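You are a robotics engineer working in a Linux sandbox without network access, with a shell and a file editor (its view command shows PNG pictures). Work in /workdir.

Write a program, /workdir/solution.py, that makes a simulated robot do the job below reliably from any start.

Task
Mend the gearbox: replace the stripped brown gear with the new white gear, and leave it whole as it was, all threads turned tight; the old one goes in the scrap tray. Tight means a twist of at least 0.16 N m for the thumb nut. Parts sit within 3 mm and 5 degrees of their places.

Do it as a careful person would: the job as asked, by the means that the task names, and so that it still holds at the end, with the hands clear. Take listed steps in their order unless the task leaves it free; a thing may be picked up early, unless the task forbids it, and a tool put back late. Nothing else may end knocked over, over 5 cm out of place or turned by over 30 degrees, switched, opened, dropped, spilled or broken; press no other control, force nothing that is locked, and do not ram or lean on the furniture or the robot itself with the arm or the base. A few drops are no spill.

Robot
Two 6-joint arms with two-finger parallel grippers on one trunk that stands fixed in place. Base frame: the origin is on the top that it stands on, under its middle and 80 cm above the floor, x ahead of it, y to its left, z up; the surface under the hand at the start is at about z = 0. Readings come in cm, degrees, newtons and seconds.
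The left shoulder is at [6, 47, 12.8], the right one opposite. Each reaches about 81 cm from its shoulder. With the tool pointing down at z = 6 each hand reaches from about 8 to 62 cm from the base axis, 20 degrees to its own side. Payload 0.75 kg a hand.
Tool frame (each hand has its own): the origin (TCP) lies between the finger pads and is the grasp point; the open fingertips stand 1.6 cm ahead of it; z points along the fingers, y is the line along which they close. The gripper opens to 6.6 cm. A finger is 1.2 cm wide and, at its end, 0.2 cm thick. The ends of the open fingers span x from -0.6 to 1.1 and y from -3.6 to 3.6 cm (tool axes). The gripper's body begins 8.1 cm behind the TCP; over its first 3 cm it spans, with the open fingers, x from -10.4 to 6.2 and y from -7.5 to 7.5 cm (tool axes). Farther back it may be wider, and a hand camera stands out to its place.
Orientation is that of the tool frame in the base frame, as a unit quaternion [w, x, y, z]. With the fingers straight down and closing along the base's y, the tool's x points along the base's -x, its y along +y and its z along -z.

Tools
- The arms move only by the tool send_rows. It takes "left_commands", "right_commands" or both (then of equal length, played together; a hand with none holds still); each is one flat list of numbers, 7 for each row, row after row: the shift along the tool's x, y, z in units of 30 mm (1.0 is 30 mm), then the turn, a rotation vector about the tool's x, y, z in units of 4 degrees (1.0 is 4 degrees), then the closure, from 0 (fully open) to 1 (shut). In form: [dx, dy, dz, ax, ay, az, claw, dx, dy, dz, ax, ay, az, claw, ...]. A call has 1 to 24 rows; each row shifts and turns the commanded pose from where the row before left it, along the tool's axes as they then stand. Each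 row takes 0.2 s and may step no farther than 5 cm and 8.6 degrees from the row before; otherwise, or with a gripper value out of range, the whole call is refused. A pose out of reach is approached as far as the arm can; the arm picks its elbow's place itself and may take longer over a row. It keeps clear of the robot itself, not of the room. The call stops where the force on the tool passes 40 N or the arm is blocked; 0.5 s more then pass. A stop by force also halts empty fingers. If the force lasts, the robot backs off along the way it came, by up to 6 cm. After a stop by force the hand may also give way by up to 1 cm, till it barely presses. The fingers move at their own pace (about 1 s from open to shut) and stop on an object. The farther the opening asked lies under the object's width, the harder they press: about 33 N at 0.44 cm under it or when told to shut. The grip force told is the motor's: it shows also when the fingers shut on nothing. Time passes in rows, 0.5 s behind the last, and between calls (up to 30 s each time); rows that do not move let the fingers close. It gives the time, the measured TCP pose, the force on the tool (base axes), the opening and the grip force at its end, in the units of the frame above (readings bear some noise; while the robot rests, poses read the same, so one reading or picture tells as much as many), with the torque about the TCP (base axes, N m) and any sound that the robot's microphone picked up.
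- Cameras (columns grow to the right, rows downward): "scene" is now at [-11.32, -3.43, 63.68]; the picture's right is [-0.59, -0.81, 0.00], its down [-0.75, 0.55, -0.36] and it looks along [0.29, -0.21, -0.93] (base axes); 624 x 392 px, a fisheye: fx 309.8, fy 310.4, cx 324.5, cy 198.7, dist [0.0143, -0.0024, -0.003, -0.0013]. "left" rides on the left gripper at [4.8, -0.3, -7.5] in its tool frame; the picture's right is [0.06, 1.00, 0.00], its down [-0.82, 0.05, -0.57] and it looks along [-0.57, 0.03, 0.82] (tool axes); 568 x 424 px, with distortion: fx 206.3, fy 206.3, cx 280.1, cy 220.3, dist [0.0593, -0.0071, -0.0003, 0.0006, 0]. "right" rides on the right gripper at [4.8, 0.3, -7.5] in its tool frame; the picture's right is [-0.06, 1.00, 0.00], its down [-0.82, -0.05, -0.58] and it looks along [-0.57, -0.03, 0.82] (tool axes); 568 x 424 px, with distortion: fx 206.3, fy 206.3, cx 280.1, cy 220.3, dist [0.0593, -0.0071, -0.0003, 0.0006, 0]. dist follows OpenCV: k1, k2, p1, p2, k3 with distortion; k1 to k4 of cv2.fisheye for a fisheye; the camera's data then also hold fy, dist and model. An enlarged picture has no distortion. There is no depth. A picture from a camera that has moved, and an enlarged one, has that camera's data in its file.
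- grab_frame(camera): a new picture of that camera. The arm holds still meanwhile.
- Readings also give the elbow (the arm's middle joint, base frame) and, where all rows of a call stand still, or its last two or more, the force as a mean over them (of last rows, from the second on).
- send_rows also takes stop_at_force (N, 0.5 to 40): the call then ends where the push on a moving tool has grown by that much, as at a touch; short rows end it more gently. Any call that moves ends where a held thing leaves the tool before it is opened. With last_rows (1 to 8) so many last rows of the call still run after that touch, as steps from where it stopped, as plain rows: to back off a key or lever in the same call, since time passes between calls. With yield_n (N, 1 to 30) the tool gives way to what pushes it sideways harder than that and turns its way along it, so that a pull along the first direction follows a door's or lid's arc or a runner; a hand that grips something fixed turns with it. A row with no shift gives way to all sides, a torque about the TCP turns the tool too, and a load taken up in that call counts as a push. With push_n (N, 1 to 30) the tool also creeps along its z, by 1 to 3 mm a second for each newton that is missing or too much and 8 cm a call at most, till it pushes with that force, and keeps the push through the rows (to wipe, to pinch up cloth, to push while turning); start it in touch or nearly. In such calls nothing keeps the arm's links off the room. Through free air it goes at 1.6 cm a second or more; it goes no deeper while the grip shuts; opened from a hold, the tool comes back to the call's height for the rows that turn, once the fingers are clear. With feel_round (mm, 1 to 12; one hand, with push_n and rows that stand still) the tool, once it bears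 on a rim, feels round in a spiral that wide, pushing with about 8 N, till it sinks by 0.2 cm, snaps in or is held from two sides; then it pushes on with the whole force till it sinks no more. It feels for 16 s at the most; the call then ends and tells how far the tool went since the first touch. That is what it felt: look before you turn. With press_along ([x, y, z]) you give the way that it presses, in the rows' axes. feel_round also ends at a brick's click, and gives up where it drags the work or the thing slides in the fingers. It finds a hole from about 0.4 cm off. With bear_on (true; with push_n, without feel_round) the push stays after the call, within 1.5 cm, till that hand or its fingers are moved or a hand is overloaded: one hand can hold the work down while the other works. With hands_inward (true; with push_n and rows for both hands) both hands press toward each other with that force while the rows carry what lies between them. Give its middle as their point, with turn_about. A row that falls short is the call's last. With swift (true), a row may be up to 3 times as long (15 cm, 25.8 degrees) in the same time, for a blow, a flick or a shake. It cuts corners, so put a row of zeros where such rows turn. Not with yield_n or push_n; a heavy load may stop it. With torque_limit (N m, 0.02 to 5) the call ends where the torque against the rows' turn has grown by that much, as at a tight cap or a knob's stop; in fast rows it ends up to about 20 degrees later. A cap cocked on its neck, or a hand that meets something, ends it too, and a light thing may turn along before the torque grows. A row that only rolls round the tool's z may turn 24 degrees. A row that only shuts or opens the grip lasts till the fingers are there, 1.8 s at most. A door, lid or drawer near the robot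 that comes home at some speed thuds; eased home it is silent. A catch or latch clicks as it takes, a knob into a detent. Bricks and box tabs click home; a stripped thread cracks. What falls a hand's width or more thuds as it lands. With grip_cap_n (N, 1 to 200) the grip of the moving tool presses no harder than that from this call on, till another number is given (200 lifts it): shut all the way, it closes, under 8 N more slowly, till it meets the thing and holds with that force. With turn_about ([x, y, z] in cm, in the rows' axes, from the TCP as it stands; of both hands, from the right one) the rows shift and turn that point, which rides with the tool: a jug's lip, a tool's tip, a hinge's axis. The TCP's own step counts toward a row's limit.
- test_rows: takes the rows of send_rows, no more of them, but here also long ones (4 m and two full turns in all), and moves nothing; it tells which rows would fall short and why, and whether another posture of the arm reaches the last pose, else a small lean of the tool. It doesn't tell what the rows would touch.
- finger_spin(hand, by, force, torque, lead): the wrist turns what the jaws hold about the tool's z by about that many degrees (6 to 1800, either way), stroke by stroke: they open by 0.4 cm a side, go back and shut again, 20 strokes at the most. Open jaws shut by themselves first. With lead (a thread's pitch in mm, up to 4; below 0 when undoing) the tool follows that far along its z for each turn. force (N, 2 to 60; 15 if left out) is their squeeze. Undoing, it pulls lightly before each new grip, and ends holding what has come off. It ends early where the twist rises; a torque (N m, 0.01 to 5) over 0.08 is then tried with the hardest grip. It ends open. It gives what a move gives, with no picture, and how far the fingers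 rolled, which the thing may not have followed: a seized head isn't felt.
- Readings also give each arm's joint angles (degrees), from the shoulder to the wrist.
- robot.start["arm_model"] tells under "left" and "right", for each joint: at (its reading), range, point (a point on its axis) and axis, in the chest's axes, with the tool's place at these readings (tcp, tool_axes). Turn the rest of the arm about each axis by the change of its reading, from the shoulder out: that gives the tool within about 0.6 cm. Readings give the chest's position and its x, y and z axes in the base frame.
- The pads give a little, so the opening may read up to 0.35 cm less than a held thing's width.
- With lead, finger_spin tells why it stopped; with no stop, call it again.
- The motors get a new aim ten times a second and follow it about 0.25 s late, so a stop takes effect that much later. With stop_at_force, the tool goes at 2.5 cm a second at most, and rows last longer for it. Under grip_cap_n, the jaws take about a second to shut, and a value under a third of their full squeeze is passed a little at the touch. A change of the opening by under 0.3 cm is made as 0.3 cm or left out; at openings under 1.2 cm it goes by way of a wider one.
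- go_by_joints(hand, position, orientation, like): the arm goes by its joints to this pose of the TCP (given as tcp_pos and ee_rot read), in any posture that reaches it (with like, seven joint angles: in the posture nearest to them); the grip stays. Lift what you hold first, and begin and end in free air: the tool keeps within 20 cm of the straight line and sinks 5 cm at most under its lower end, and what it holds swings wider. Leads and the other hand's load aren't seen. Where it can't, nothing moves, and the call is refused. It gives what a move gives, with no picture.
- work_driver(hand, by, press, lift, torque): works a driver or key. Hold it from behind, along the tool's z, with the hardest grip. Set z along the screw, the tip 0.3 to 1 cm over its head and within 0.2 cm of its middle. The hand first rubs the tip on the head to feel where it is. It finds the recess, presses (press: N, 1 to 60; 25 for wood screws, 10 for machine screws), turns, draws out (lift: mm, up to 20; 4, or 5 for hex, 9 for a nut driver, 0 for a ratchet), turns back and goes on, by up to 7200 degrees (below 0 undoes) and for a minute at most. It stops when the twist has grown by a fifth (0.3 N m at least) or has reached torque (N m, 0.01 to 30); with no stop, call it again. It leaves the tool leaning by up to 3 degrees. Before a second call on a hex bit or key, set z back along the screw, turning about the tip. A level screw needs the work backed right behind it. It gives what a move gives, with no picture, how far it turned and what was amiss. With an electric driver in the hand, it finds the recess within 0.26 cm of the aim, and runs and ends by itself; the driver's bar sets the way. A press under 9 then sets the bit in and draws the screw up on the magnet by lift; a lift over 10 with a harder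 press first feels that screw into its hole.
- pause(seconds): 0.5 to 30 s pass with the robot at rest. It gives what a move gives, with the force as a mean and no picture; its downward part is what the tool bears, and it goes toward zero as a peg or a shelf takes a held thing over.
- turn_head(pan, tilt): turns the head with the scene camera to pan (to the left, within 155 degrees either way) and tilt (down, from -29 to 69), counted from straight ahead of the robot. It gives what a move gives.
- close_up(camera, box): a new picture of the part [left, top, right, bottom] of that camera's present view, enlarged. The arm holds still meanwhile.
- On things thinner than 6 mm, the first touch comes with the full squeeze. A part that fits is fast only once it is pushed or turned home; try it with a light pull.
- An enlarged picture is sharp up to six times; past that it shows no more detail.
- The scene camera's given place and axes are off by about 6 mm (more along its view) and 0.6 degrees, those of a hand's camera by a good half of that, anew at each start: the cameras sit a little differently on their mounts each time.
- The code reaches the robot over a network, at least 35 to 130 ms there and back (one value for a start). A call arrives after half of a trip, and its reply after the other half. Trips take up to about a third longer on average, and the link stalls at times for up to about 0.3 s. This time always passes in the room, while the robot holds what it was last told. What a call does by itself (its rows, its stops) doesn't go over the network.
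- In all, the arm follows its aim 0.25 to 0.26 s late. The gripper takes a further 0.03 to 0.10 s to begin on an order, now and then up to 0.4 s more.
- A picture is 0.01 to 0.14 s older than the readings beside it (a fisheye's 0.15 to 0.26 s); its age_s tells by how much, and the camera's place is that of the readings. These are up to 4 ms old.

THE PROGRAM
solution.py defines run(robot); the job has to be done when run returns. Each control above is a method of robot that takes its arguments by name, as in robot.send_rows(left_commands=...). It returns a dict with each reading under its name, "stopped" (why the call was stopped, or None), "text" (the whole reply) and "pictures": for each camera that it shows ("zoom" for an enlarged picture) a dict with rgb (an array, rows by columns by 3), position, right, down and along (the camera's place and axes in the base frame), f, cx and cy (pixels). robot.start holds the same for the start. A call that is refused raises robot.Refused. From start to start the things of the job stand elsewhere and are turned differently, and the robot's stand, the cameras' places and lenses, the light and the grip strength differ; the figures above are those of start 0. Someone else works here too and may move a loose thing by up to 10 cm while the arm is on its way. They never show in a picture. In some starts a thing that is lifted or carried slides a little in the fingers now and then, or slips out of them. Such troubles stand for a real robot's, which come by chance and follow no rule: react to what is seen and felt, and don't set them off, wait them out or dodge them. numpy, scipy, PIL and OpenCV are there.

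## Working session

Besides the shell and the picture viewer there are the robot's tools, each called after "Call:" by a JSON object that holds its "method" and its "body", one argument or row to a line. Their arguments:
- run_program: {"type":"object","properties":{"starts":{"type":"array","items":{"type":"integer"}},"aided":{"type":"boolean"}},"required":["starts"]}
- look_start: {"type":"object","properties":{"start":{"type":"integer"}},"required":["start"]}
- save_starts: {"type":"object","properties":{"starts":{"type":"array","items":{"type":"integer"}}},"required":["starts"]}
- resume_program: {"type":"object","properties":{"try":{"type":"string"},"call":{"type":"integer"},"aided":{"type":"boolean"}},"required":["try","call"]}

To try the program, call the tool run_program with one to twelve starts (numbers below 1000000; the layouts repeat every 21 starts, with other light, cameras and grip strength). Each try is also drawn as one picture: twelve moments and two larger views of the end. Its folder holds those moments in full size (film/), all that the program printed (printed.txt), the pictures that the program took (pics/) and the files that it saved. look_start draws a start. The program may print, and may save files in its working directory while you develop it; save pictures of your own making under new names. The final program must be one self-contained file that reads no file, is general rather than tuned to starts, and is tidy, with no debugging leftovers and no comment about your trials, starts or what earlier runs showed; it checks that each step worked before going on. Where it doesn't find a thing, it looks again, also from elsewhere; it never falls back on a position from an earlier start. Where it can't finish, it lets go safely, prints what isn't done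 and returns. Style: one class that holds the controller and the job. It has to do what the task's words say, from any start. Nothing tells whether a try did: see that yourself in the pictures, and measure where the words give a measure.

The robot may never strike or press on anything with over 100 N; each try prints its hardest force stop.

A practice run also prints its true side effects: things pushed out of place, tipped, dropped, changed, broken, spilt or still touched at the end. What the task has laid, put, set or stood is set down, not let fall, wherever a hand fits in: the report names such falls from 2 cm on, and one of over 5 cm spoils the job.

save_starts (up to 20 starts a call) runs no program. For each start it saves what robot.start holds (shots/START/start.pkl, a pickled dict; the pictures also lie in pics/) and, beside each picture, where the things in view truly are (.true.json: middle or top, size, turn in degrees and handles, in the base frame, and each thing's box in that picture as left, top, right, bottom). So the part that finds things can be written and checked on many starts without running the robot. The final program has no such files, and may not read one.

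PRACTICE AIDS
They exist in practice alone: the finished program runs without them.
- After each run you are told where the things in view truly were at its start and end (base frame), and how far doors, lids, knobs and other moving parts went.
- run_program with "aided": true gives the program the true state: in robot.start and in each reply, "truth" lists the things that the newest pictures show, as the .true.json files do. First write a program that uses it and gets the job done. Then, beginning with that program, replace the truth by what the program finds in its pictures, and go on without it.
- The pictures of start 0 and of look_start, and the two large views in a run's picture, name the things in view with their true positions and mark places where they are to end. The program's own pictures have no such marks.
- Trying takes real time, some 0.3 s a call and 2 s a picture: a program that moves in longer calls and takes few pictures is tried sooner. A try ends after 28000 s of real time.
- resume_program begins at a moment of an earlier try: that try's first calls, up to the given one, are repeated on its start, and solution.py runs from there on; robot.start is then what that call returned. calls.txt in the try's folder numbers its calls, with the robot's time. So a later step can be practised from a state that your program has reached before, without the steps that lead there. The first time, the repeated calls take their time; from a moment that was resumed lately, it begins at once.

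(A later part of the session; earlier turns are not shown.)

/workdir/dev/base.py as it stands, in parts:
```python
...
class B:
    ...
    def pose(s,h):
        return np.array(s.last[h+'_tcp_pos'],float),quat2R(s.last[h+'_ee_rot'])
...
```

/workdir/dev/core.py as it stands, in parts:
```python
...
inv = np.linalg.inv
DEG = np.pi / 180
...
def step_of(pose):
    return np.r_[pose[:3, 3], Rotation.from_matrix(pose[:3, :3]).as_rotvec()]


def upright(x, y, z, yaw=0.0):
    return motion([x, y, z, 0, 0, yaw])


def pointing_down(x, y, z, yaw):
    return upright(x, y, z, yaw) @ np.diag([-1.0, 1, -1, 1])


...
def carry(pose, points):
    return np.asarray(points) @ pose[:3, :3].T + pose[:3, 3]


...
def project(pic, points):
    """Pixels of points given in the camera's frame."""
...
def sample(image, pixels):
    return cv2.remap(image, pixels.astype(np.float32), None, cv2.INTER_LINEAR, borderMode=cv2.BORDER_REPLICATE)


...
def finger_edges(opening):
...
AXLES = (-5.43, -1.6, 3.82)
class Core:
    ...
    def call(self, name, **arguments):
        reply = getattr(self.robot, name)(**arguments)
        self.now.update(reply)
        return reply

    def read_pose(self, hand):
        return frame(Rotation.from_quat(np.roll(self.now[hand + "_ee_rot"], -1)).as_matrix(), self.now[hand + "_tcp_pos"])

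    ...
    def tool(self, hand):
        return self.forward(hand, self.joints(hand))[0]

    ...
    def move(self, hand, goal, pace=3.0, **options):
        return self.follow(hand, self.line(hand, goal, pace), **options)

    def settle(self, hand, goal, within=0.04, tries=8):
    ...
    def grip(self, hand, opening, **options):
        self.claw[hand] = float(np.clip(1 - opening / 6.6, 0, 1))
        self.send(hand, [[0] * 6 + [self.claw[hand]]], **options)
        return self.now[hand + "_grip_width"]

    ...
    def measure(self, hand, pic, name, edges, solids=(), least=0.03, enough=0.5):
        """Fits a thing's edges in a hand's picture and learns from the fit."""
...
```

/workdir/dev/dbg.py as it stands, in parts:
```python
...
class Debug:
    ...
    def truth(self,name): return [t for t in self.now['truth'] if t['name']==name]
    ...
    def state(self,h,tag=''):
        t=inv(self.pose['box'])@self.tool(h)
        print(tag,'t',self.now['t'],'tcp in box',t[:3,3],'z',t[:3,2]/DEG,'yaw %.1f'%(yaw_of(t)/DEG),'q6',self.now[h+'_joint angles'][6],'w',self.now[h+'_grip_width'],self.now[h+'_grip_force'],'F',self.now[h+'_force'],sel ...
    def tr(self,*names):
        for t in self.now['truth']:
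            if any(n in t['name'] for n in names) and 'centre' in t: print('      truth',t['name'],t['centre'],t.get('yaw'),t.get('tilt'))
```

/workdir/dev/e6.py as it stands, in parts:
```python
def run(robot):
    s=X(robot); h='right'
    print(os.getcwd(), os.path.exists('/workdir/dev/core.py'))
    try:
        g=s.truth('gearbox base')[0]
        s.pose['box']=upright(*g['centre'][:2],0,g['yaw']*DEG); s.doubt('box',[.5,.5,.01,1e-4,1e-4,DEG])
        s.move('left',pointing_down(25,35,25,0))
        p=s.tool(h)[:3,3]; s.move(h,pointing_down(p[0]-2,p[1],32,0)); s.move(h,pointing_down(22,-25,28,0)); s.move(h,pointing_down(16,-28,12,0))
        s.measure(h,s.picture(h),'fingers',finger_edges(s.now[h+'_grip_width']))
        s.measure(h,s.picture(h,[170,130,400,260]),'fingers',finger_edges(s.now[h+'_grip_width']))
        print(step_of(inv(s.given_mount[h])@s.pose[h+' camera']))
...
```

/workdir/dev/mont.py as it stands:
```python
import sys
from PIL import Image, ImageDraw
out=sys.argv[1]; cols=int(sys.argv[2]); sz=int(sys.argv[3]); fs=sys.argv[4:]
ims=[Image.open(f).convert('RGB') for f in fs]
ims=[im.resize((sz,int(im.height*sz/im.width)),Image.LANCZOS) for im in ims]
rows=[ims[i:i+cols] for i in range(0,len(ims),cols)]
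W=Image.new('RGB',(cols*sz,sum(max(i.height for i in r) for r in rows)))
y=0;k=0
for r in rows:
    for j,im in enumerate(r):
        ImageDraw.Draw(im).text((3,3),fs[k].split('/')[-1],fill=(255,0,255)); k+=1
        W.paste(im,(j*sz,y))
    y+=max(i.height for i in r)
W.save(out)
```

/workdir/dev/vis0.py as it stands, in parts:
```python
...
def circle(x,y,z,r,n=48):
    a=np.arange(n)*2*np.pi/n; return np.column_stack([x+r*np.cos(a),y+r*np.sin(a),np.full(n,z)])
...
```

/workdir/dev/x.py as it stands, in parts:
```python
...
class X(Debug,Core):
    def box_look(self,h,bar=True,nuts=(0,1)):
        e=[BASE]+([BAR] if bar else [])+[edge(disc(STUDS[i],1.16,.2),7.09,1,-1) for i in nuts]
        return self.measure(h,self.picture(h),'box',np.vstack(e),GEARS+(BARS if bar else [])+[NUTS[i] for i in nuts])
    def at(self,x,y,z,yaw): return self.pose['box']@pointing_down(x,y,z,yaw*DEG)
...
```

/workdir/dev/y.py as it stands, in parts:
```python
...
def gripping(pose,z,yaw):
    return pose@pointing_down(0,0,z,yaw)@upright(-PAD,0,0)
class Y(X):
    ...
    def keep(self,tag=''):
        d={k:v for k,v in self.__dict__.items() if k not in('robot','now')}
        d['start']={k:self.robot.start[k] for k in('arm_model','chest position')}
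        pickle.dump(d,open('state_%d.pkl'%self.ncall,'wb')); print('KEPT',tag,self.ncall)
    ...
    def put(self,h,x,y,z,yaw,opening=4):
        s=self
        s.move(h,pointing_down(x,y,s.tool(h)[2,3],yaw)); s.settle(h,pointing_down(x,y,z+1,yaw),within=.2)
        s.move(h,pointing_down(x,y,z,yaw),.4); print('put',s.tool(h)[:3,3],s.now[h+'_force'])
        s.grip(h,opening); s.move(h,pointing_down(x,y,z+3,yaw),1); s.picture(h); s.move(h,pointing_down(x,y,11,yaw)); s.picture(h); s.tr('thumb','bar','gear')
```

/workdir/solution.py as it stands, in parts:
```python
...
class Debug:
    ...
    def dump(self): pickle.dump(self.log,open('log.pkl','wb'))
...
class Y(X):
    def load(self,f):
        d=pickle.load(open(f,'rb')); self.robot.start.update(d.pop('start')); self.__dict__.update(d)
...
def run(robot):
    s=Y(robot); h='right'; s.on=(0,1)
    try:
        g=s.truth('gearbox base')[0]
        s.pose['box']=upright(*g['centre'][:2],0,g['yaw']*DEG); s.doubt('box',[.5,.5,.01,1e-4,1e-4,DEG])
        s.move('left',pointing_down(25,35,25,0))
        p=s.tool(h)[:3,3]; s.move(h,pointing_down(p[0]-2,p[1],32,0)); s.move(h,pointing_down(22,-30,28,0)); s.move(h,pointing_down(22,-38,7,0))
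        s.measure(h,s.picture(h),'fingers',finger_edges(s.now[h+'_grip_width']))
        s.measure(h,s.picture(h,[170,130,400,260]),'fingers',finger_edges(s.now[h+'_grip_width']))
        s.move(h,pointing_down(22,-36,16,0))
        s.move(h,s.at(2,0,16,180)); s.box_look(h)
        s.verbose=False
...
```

View /tmp/m.png

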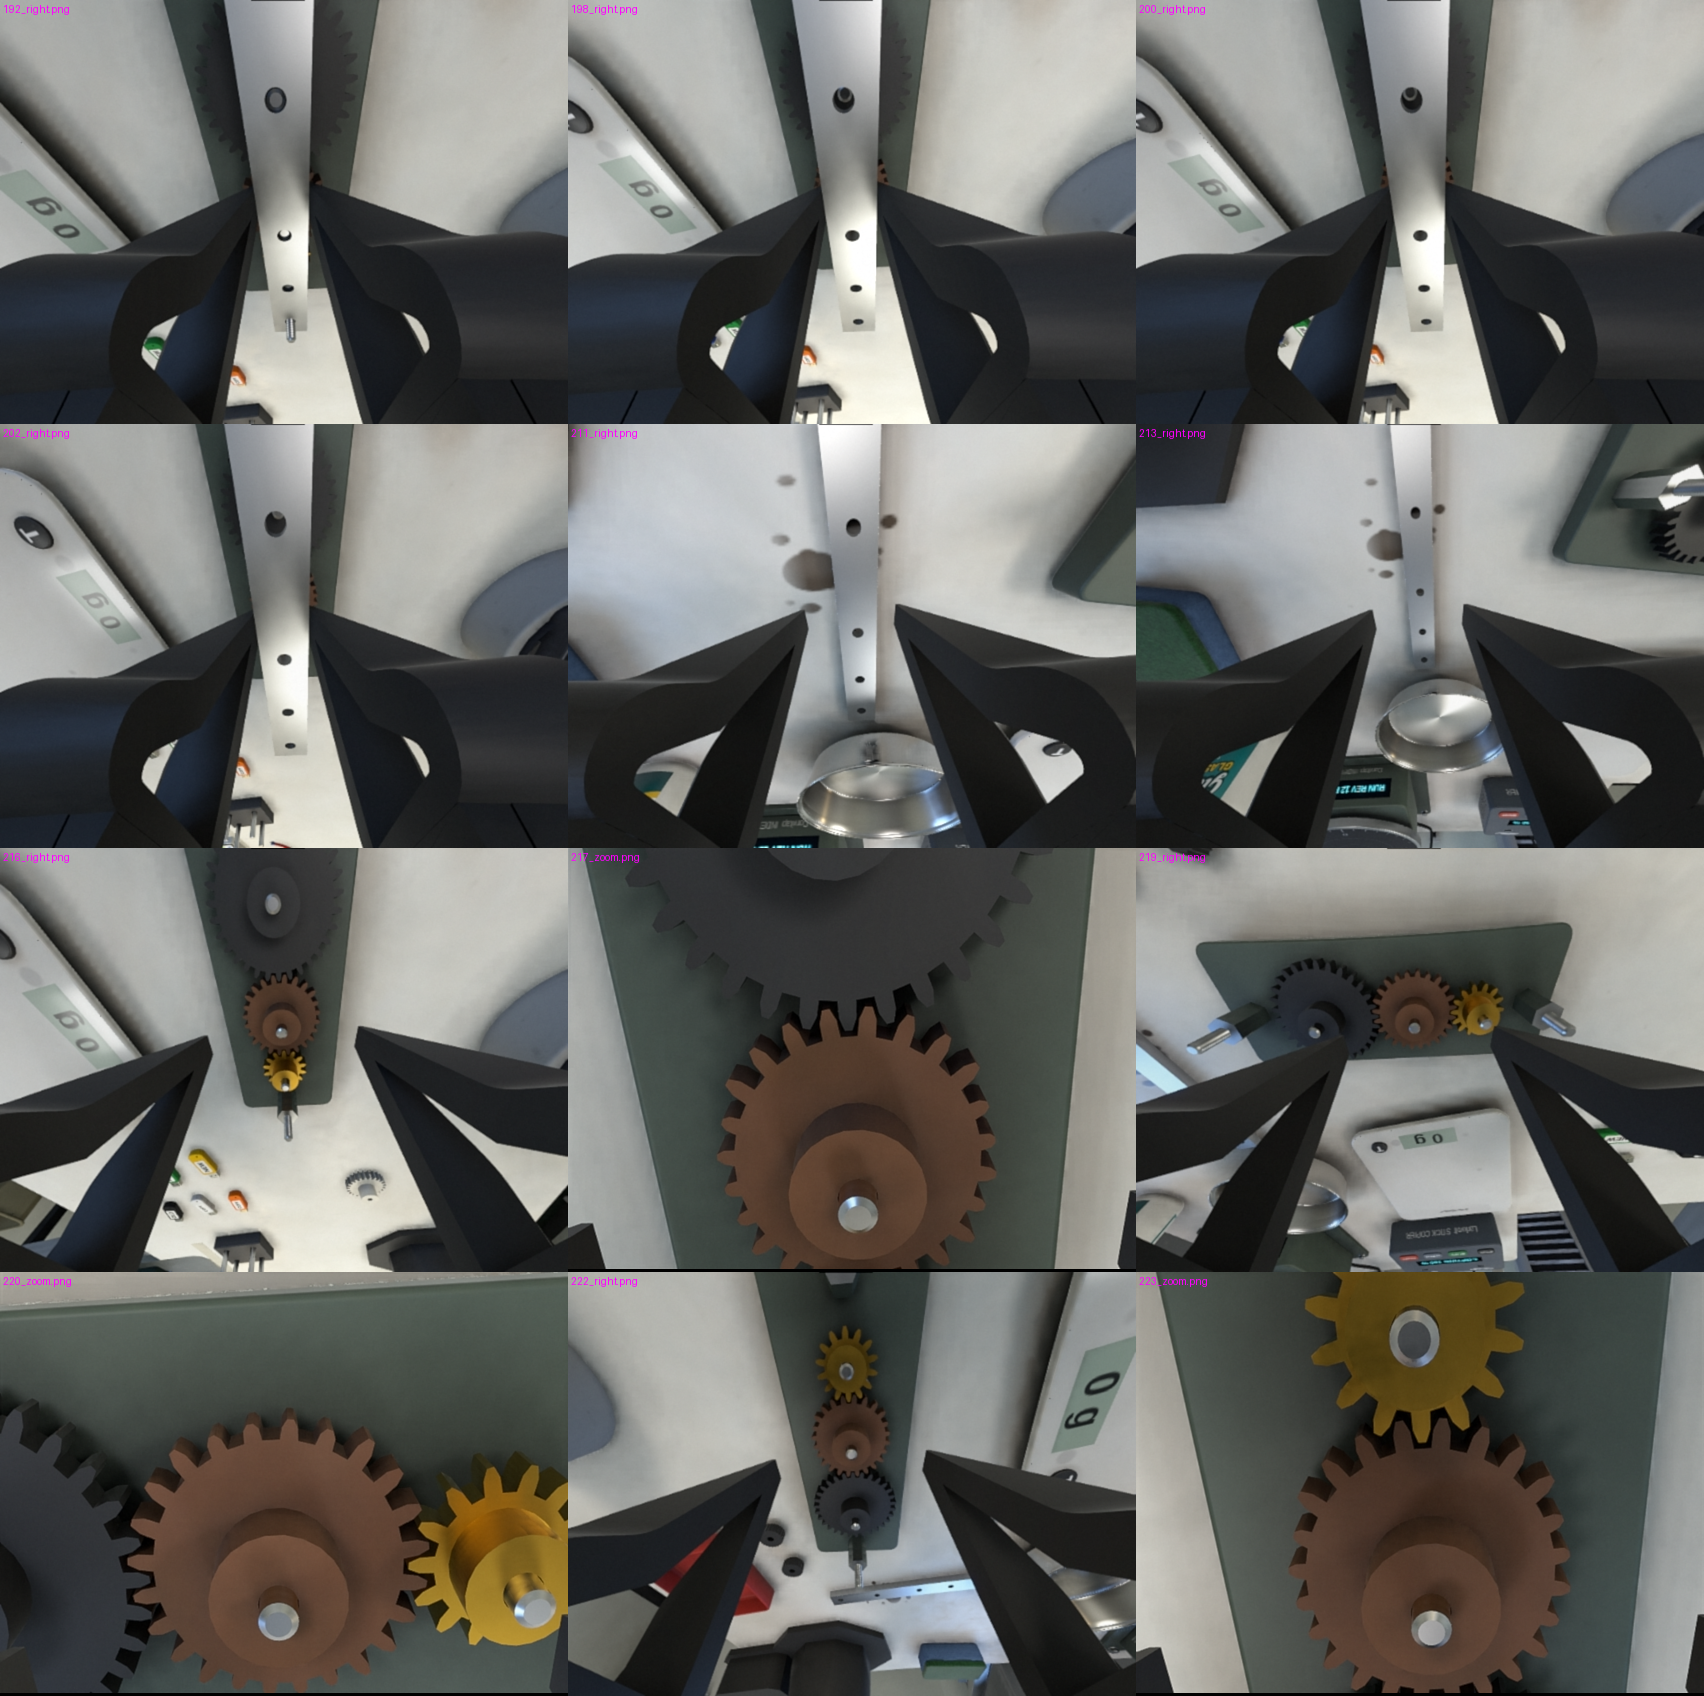

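```bash
cd /workdir; cat > dev/replay.py <<'EOF'
import pickle, sys, os, importlib.util, numpy as np, cv2, io, contextlib
def replay(run, start):
    """returns list of (ncall, pic, dict(pose copies, tool, cam)) for every hand picture"""
    spec=importlib.util.spec_from_file_location('sol',f'/workdir/{run}/solution.py'); m=importlib.util.module_from_spec(spec); spec.loader.exec_module(m)
    log=pickle.load(open(f'/workdir/{run}/log.pkl','rb'))
    class R:
        class Refused(Exception): pass
        def __init__(s): s.start=start; s.i=0
        def __getattr__(s,n):
            def f(**k):
                e=log[s.i]; s.i+=1; assert e[0]==n,(s.i,e[0],n); return e[2]
            return f
    out=[]
    old=m.Core.picture
    def picture(self,h,box=None):
        p=old(self,h,box); out.append((self.ncall,p,dict(hand=h,tool=self.tool(h),cam=self.tool(h)@self.pose[h+' camera'],w=self.now[h+'_grip_width'],truth=self.now.get('truth'),**{k:v.copy() for k,v in self.pose.items()}))); return p
    m.Core.picture=picture
    os.makedirs('/tmp/rp',exist_ok=True); os.chdir('/tmp/rp')
    with contextlib.redirect_stdout(io.StringIO()): m.run(R())
    os.chdir('/workdir')
    return m,out
EOF
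cat > dev/g1.py <<'EOF'
import sys; sys.path.insert(0,'dev')
from replay import *
st=pickle.load(open('shots/0/start.pkl','rb'))
log=pickle.load(open('runs/010_start0/log.pkl','rb'))
st['truth']=[{'name':'gearbox base','centre':[19.4,-9.4,3.4],'yaw':-101.0}]
m,out=replay('runs/010_start0',st)
pickle.dump(out,open('/tmp/out10.pkl','wb'))
print([(o[0],o[1]['rgb'].shape[:2]) for o in out])
EOF
python3 dev/g1.py
cat > dev/g2.py <<'EOF'
import sys; sys.path.insert(0,'dev')
from core import *; import pickle
out={o[0]:o for o in pickle.load(open('/tmp/out10.pkl','rb'))}
def plan(n,cx,z,half=3.4,px=600,cy=0):
    _,pic,d=out[n]; view=inv(d['cam'])@d['box']
    g=np.linspace(-half,half,px); X,Y=np.meshgrid(g+cx,-g+cy)
    P=np.stack([X,Y,0*X+z],-1)
    im=sample(pic['rgb'],project(pic,carry(view,P)))
    return np.ascontiguousarray(im[...,::-1])
def circ(im,half,r,c=(0,255,0)):
    px=im.shape[0]; cv2.circle(im,(int((px-1)/2*16),)*2,int(r/half*px/2*16),c,1,cv2.LINE_AA,4)
rows=[]
for z,half,rs in((3.3,3.,(2.6,2.15,1.1)),(4.7,1.5,(1.1,.325)),(5.55,.6,(.2,.3))):
    r=[]
    for n in(184,187,190):
        im=plan(n,-1.6,z,half,520)
        for a in rs: circ(im,half,a)
        r.append(im)
    rows.append(np.hstack(r))
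cv2.imwrite('/tmp/m.png',np.vstack(rows))
EOF
python3 dev/g2.py
```

```text
[(5, (424, 568)), (6, (421, 568)), (9, (424, 568)), (12, (424, 568)), (19, (424, 568)), (63, (421, 568)), (70, (424, 568)), (72, (424, 568)), (75, (424, 568)), (81, (424, 568)), (131, (421, 568)), (139, (424, 568)), (141, (424, 568)), (144, (424, 568)), (145, (421, 568)), (148, (424, 568)), (149, (421, 568)), (151, (424, 568)), (157, (424, 568)), (161, (424, 568)), (166, (424, 568)), (168, (424, 568)), (170, (424, 568)), (178, (424, 568)), (180, (424, 568)), (183, (424, 568)), (184, (421, 568)), (186, (424, 568)), (187, (421, 568)), (189, (424, 568)), (190, (421, 568))]
```

View /tmp/m.png

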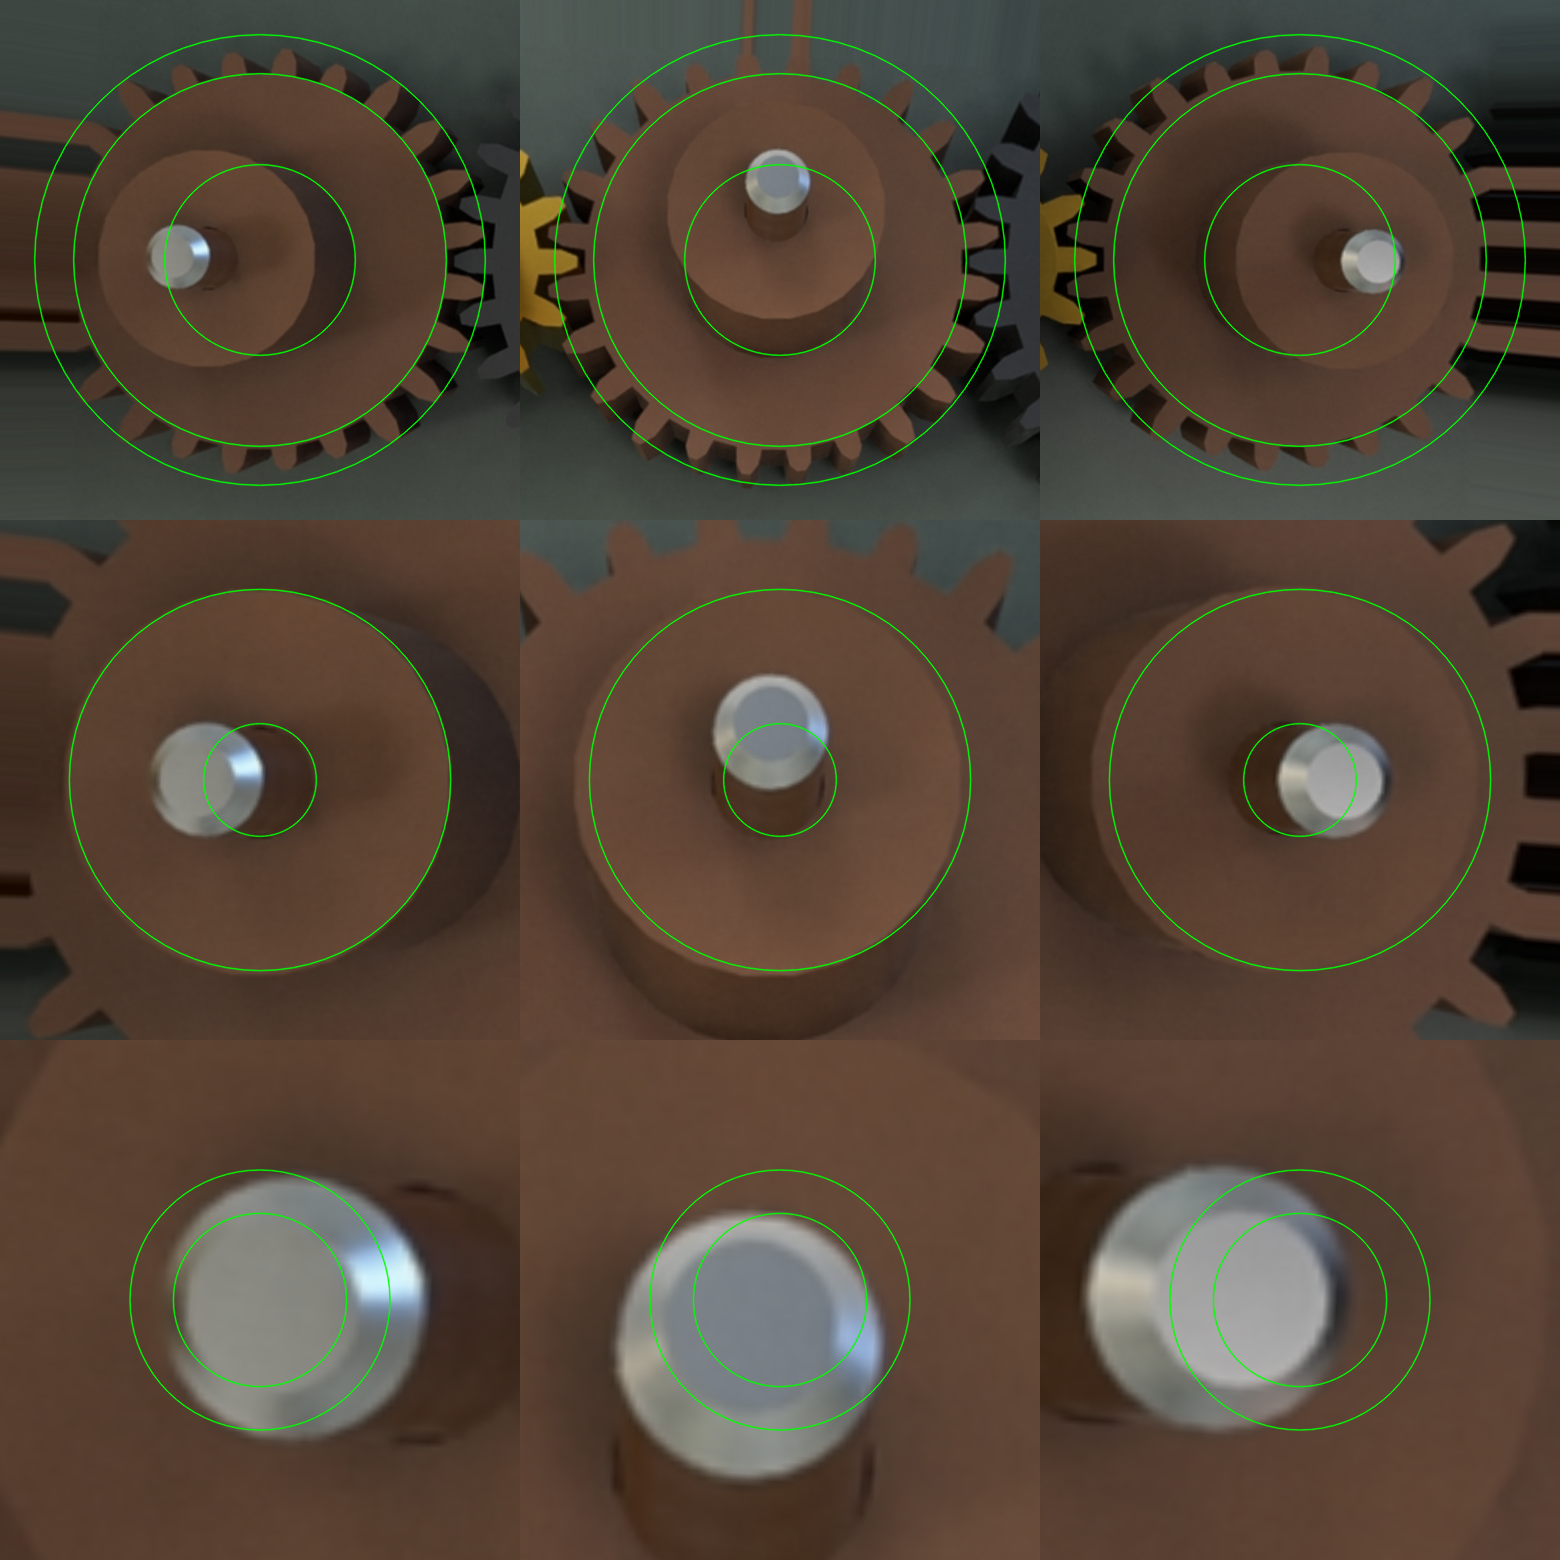

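```bash
cd /workdir; python3 dev/mont.py /tmp/m.png 3 624 shots/15/pics/000_scene.png shots/7/pics/000_scene.png shots/3/pics/000_scene.png shots/6/pics/000_scene.png shots/11/pics/000_scene.png shots/12/pics/000_scene.png; ls runs/006_start25/pics | tr '\n' ' '
```

```text
000_left.json 000_left.png 000_right.json 000_right.png 000_scene.json 000_scene.png 005_zoom.json 005_zoom.png 011_zoom.json 011_zoom.png 014_right.json 014_right.png 017_right.json 017_right.png 019_right.json 019_right.png 022_right.json 022_right.png 024_right.json 024_right.png 026_right.json 026_right.png 029_right.json 029_right.png 031_right.json 031_right.png 034_right.json 034_right.png 040_right.json 040_right.png 047_right.json 047_right.png 053_right.json 053_right.png 059_right.json 059_right.png 065_right.json 065_right.png 071_right.json 071_right.png 077_right.json 077_right.png 
```

View /tmp/m.png

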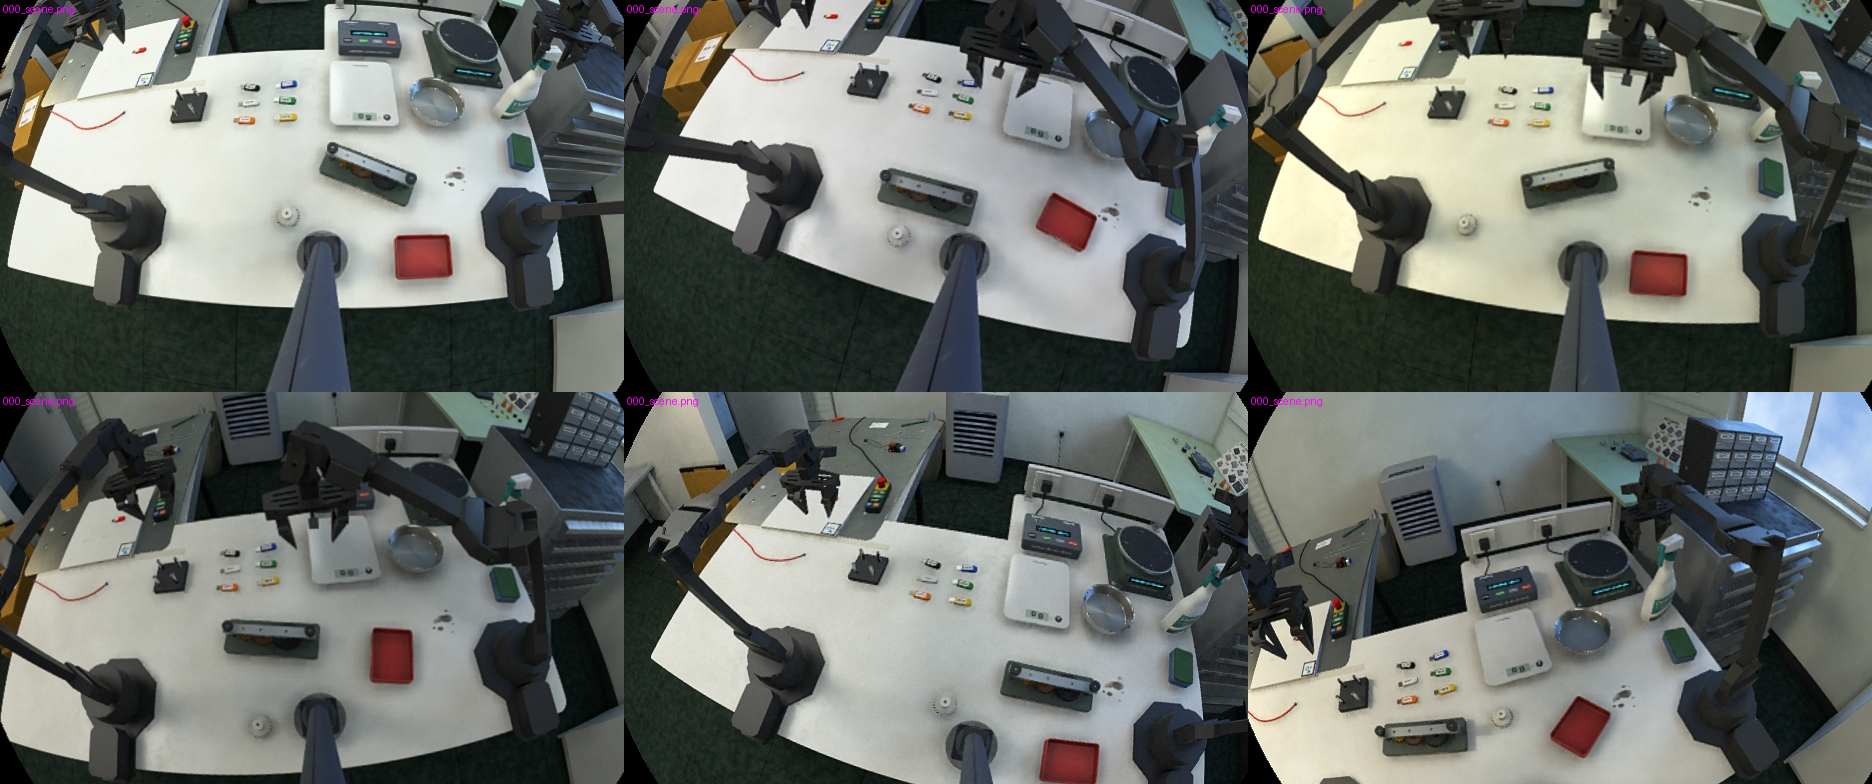

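```bash
cd /workdir; cat > dev/e9.py <<'EOF'

def run(robot):
    s=Y(robot,'/workdir/runs/010_start0/state_190.pkl'); h='right'; s.verbose=True
    try:
        s.move(h,s.at(AXLES[1],0,9,180)); s.grip(h,3.6); s.box_look(h,bar=False,nuts=())
        axis=s.pose['box']@upright(AXLES[1],0,0)
        s.settle(h,gripping(axis,6.5,np.pi),within=.1); s.settle(h,gripping(axis,5.2,np.pi),within=.08); s.grip(h,0); s.state(h); s.picture(h)
        s.move(h,gripping(axis,9,np.pi),.4); s.state(h); s.tr('gear','pinion','wheel'); s.picture(h);s.picture(h,[200,110,360,270])
        s.move(h,gripping(axis,11,np.pi),1); s.picture(h)
        s.move(h,pointing_down(0,-21,11,-np.pi/2)); s.picture(h)
        s.put(h,0,-21,3.35,-np.pi/2); s.grip(h,6.6)
        s.move(h,s.at(AXLES[1],0,11,180)); s.move(h,s.at(AXLES[1],0,8.5,180)); s.box_look(h,bar=False,nuts=()); s.picture(h,[210,60,350,220])
        s.move(h,s.at(AXLES[1],0,11,180)); s.move(h,pointing_down(22,-35,22,0))
        s.call('turn_head',pan=0,tilt=68.8)
        for b in ([150,110,330,290],[300,110,480,290]): s.call('close_up',camera='scene',box=b)
        h='left'
        s.move(h,pointing_down(22,30,7,0))
        s.measure(h,s.picture(h),'fingers',finger_edges(s.now[h+'_grip_width']))
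        s.measure(h,s.picture(h,[170,130,400,260]),'fingers',finger_edges(s.now[h+'_grip_width']))
        s.move(h,pointing_down(20,20,16,0)); s.move(h,s.at(-8,0,16,0)); s.box_look(h,bar=False,nuts=())
        w=upright(15.1,19.3,0)
        for z in (14,8,5):
            s.move(h,gripping(w,z,0)); s.picture(h); s.picture(h,[220,90,340,210])
        s.grip(h,4); s.settle(h,gripping(w,2.9,0),within=.08); s.picture(h,[200,110,360,270]); s.grip(h,0); s.state(h); s.picture(h,[200,110,360,270])
        s.move(h,gripping(w,9,0)); s.picture(h,[200,110,360,270]); s.tr('white')
        s.put(h,28,3,2.9,0); s.grip(h,6.6); s.move(h,pointing_down(22,35,22,0))
        h='right'; g=s.truth('white gear') ; print(g)
        s.move(h,pointing_down(26,0,14,0)); s.picture(h); g=s.truth('white gear')[0]; w=upright(*g['centre'][:2],0)
        s.move(h,gripping(w,6,0)); s.picture(h);  s.picture(h,[220,90,340,210]); s.tr('white'); s.keep('over white')
    finally: s.dump()
EOF
cat dev/core.py dev/dbg.py dev/x.py dev/y.py dev/e9.py > solution.py
```

```text
(no output)
```

Call:
{"method": "resume_program", "body": {
  "try": "010_start0",
  "call": 190,
  "aided": true
}}

```text
start 0: the program ran to its end; ended at 371 s after 81 calls; force stops 0; side effects: none; picture: runs/011_start0/film.png
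truly, at the start (base frame, cm): gearbox base middle [19.4, -9.4, 3.4], turned -101.0 degrees; brass pinion middle [20.5, -4.1, 3.5], turned -101.0 degrees; white gear middle [15.1, 19.3, 1.2], turned 13.0 degrees; black output wheel middle [18.7, -13.1, 3.5], turned -101.0 degrees; bearing bar middle [19.4, -9.4, 5.3], turned -101.0 degrees; thumb nut middle [21.2, -0.8, 6.4], turned -101.0 degrees; thumb nut middle [17.7, -18.0, 6.4], turned -101.0 degrees; stripped brown gear middle [19.7, -7.8, 3.5], turned -94.0 degrees; scrap tray top [0.0, -21.0, 0.4], turned -90.0 degrees; spray bottle trigger middle [38.7, -49.1, 22.5], turned to -0.0 degrees (shut 0.0, open 20.0); spray bottle middle [40.0, -52.5, 13.5], turned -70.0 degrees; usb stick middle [34.5, 9.5, 0.4], turned -87.0 degrees; usb stick middle [40.0, 10.0, 0.4], turned -96.0 degrees; bench scale tare button middle [33.9, -15.5, 1.9], slid to -0.0 (shut 0.0, open 0.2); bench scale middle [42.5, -10.0, 0.9], turned -90.0 degrees; steel parts dish middle [39.0, -29.0, 2.1], turned -90.0 degrees
truly, at the end (base frame, cm): gearbox base middle [19.4, -9.4, 3.4], turned -101.0 degrees; brass pinion middle [20.5, -4.1, 3.5], turned -101.0 degrees; white gear middle [27.5, 2.5, 1.2], turned 15.0 degrees; black output wheel middle [18.7, -13.1, 3.5], turned -101.0 degrees; bearing bar middle [21.3, -30.2, 0.4], turned 179.0 degrees; thumb nut middle [9.3, -16.3, 0.7], turned 163.0 degrees; thumb nut middle [9.2, -21.7, 0.7], turned 165.0 degrees; stripped brown gear middle [-0.5, -20.8, 1.6], turned 97.0 degrees; scrap tray top [0.0, -21.0, 0.4], turned -90.0 degrees; usb stick middle [34.5, 9.5, 0.4], turned -87.0 degrees; usb stick middle [40.0, 10.0, 0.4], turned -96.0 degrees; bench scale tare button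 middle [33.9, -15.5, 1.9], slid to -0.0 (shut 0.0, open 0.2); usb stick middle [34.0, 20.0, 0.4], turned -94.0 degrees; bench scale middle [42.5, -10.0, 0.9], turned -90.0 degrees; usb stick middle [45.5, 10.0, 0.4], turned -82.0 degrees; usb stick middle [39.5, 19.5, 0.4], turned -85.0 degrees
truly, parts that move: spray bottle trigger turns from 0 (shut) to 20 (open) degrees: -0 at the start, -0 to -0 on the way, -0 at the end; bench scale tare button slides from 0 (shut) to 2 (open) mm: -0 at the start, -0 to -0 on the way, -0 at the end
 0.02 -1.25] 0.12
[199]    settle [-0.07 -0.19 -0.14] 0.65
[200]    settle [ 0.11 -0.04  0.11] 0.37
[201]    settle [0.07 0.07 0.14] 0.31
[202]    settle [-0.08  0.04  0.11] 0.35
[203]    settle [ 0.05 -0.05  0.1 ] 0.11
 t 298.6 tcp in box [-2.   -0.05  5.1 ] z [ -0.08  -0.04 -57.3 ] yaw 180.0 q6 -11.0 w 2.07 33.3 F [0.7, 0.5, 0.1] [-0.06, 0.02, -0.03]
 t 301.3 tcp in box [-1.99 -0.05  8.77] z [  0.42  -0.17 -57.29] yaw -180.0 q6 -11.0 w 2.07 32.9 F [-0.1, 0.3, -3.0] [0.08, -0.03, -0.02]
      truth gearbox base [19.4, -9.4, 3.4] -101.0 0
      truth brass pinion [20.5, -4.1, 3.5] -101.0 0
      truth white gear [15.1, 19.3, 1.2] 13.0 0
      truth black output wheel [18.7, -13.1, 3.5] -101.0 0
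      truth stripped brown gear [19.7, -7.8, 7.2] -94.0 1
[214]    settle [ 0.03 -0.06 -6.68] 0.23
[215]    settle [ 0.17 -0.2  -0.24] 0.32
[216]    settle [0.09 0.05 0.07] 0.11
put [  0.05 -21.02   3.33] [-1.0, 0.2, 1.8]
      truth gearbox base [19.4, -9.4, 3.4] -101.0 0
      truth white gear [15.1, 19.3, 1.2] 13.0 0
      truth bearing bar [21.3, -30.2, 0.4] 179.0 0
      truth thumb nut [9.3, -16.3, 0.7] 163.0 0
      truth thumb nut [9.2, -21.7, 0.7] 165.0 0
      truth stripped brown gear [-0.5, -20.8, 1.6] 97.0 0
[227] measure box 127 share 1.00 surprise 0.3 [-0.03 -0.05  0.06 -0.07  0.04 -0.12]
[235] measure fingers 66 share 1.00 surprise 1.1 [ 0.07 -0.04 -0.02 -0.16  0.01  0.22]
[236] measure fingers 66 share 1.00 surprise 2.2 [-0.01  0.01  0.03 -0.21 -0.01  0.27]
[239] measure box 191 share 0.96 surprise 1.2 [ 1.13 -0.07  0.    0.55 -0.94  1.36]
[249]    settle [-0.03 -0.08 -1.84] 0.61
[250]    settle [-0.04 -0.01  0.04] 0.35
 t 351.6 tcp in box [-27.15  -9.47   2.79] z [ -0.1   -0.12 -57.3 ] yaw 100.4 q6 72.8 w 2.03 33.5 F [0.2, -1.5, 5.4] [0.17, 0.03, 0.03]
      truth white gear [15.2, 19.2, 7.3] 14.0 1
[256]    settle [-0.14 -0.13 -4.89] 0.7
[257]    settle [-0.02  0.28 -0.06] 0.59
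[258]    settle [ 0.02 -0.14  0.11] 0.45
put [28.07  3.    2.95] [0.6, 0.3, 1.3]
      truth gearbox base [19.4, -9.4, 3.4] -101.0 0
      truth white gear [27.5, 2.5, 1.2] 15.0 0
      truth bearing bar [21.3, -30.2, 0.4] 179.0 0
      truth thumb nut [9.3, -16.3, 0.7] 163.0 0
      truth thumb nut [9.2, -21.7, 0.7] 165.0 0
      truth stripped brown gear [-0.5, -20.8, 1.6] 97.0 0
[{'name': 'white gear', 'centre': [27.5, 2.5, 1.2], 'size': [5.2, 5.2, 2.4], 'yaw': 15.0, 'tilt': 0, 'foot_top_z': [0.0, 2.4]}]
      truth white gear [27.5, 2.5, 1.2] 15.0 0
KEPT over white 271
```

```bash
cd /workdir/runs/011_start0;  ls pics | grep png | tr '\n' ' '; f=$(ls pics/*.png | grep -v 000_); python3 ../../dev/mont.py /tmp/m.png 5 380 $f
```

```text
224_zoom.png 229_right.png 240_right.png 242_right.png 243_zoom.png 246_right.png 249_right.png 256_right.png 258_right.png 264_right.png 265_zoom.png 269_zoom.png 270_zoom.png 272_left.png 273_zoom.png 277_left.png 279_left.png 280_zoom.png 282_left.png 283_zoom.png 285_left.png 286_zoom.png 289_zoom.png 291_zoom.png 293_zoom.png 301_left.png 303_left.png 307_right.png 309_right.png 310_zoom.png 
```

View /tmp/m.png

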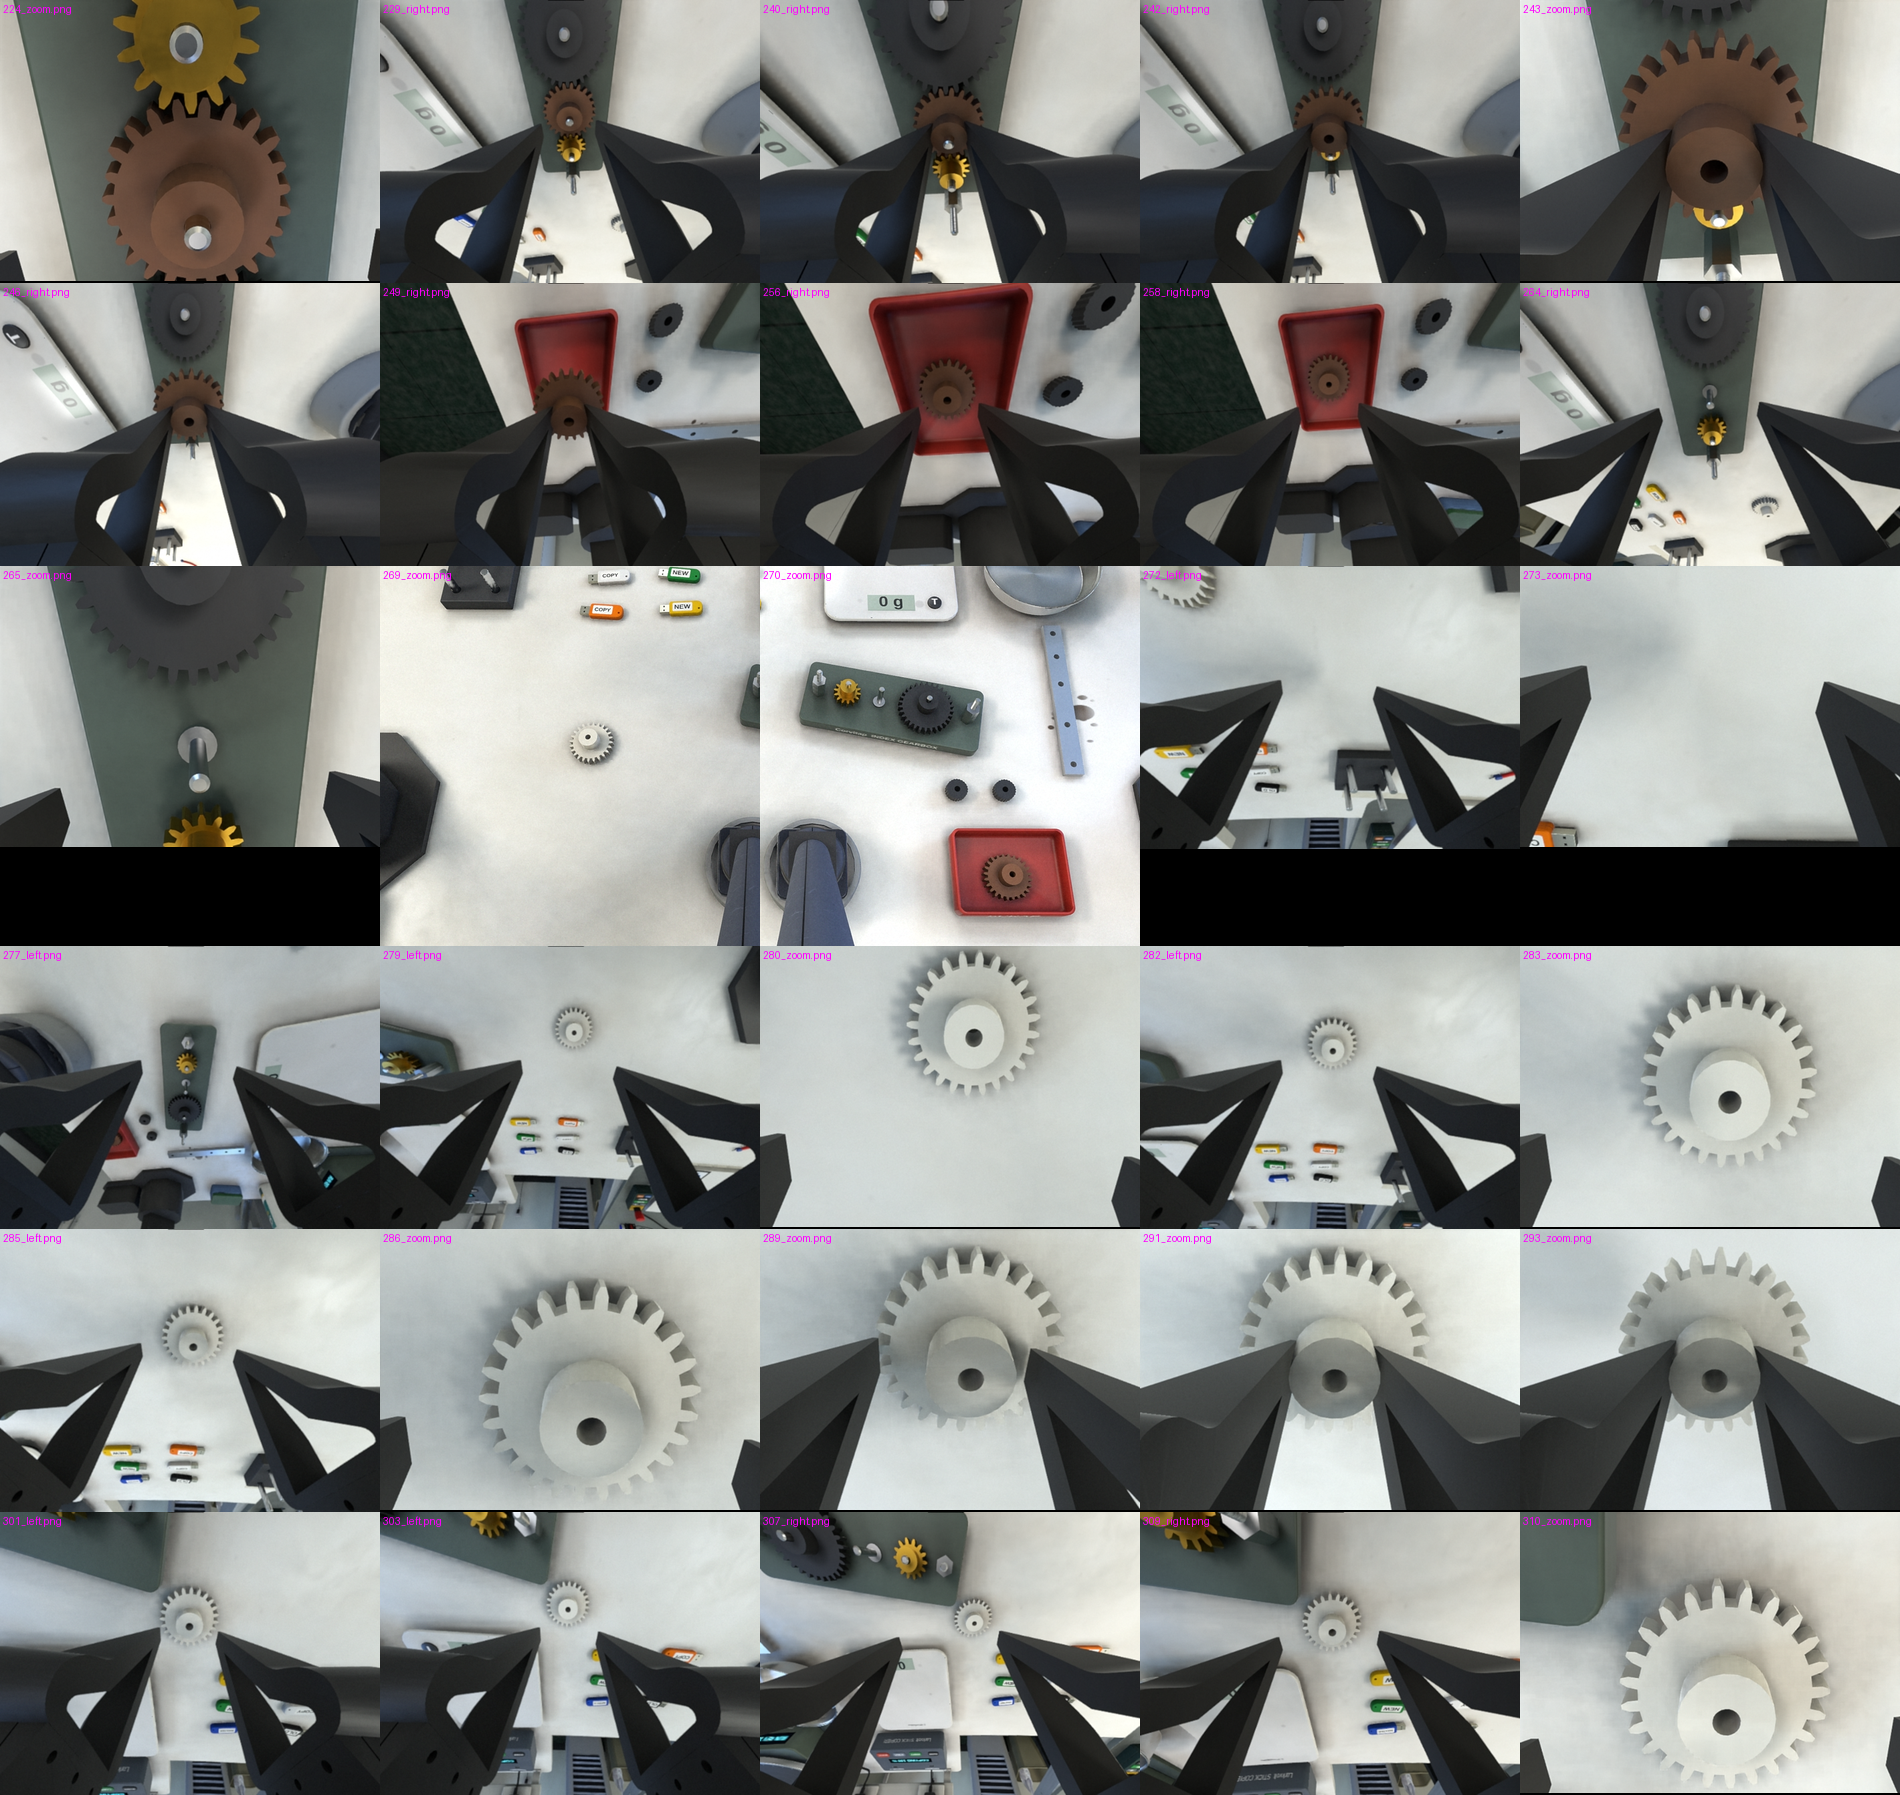

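```bash
cd /workdir; cat > dev/e10.py <<'EOF'

def run(robot):
    s=Y(robot)
    p=s.tool('right')[:3,3]; s.move('right',pointing_down(p[0]-2,p[1],32,0)); s.move('right',pointing_down(22,-35,25,0))
    h='left'
    s.move(h,pointing_down(22,25,25,0)); s.move(h,pointing_down(20,15,14,0))
    first=True
    for x,y,z in [(8,2,7.5),(9,2,7.5),(10,2,7.5),(11.2,2.2,7.5),(12.4,-1,7.5),(13,2,7.5),(14,2,7.5),(15,2,7.5),(16,2,7.5),(8,7,2.9),(0,12,2.9),(0,10,2.9),(0,9,2.9),(6,6,2.9),(-5,12,2.9),(6,28,2.9),(6,31,2.9),(6,34,2.9),(15,33,2.9),(18,-5,7.5),(18,-7,7.5),(18,-9,7.5),(18,-7,12),(18,-9,12),(18,-7,16)]:
        out=''
        for yaw in range(0,360,15):
            a=np.arctan2(y,x)+yaw*DEG
            g=pointing_down(x,y,z,a)
            st=step_of(inv(s.read_pose(h))@g)/np.repeat([3,4*DEG],3)
            try: r=robot.test_rows(left_commands=[*st,0.45]); t=r['text']
            except robot.Refused as e: t='REF '+str(e)
            if first or (yaw==180 and x in(8,18,6)): print(yaw,t[:400]); 
            if first: print({k:v for k,v in r.items() if k!='text'})
            first=False
            out+='x' if 'short' in t and 'no row' not in t.lower() and 'none' not in t.lower() else '.'
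        print((x,y,z),'r %.1f'%np.hypot(x,y),out)
EOF
cat dev/core.py dev/dbg.py dev/x.py dev/y.py dev/e10.py > solution.py
```

```text
(no output)
```

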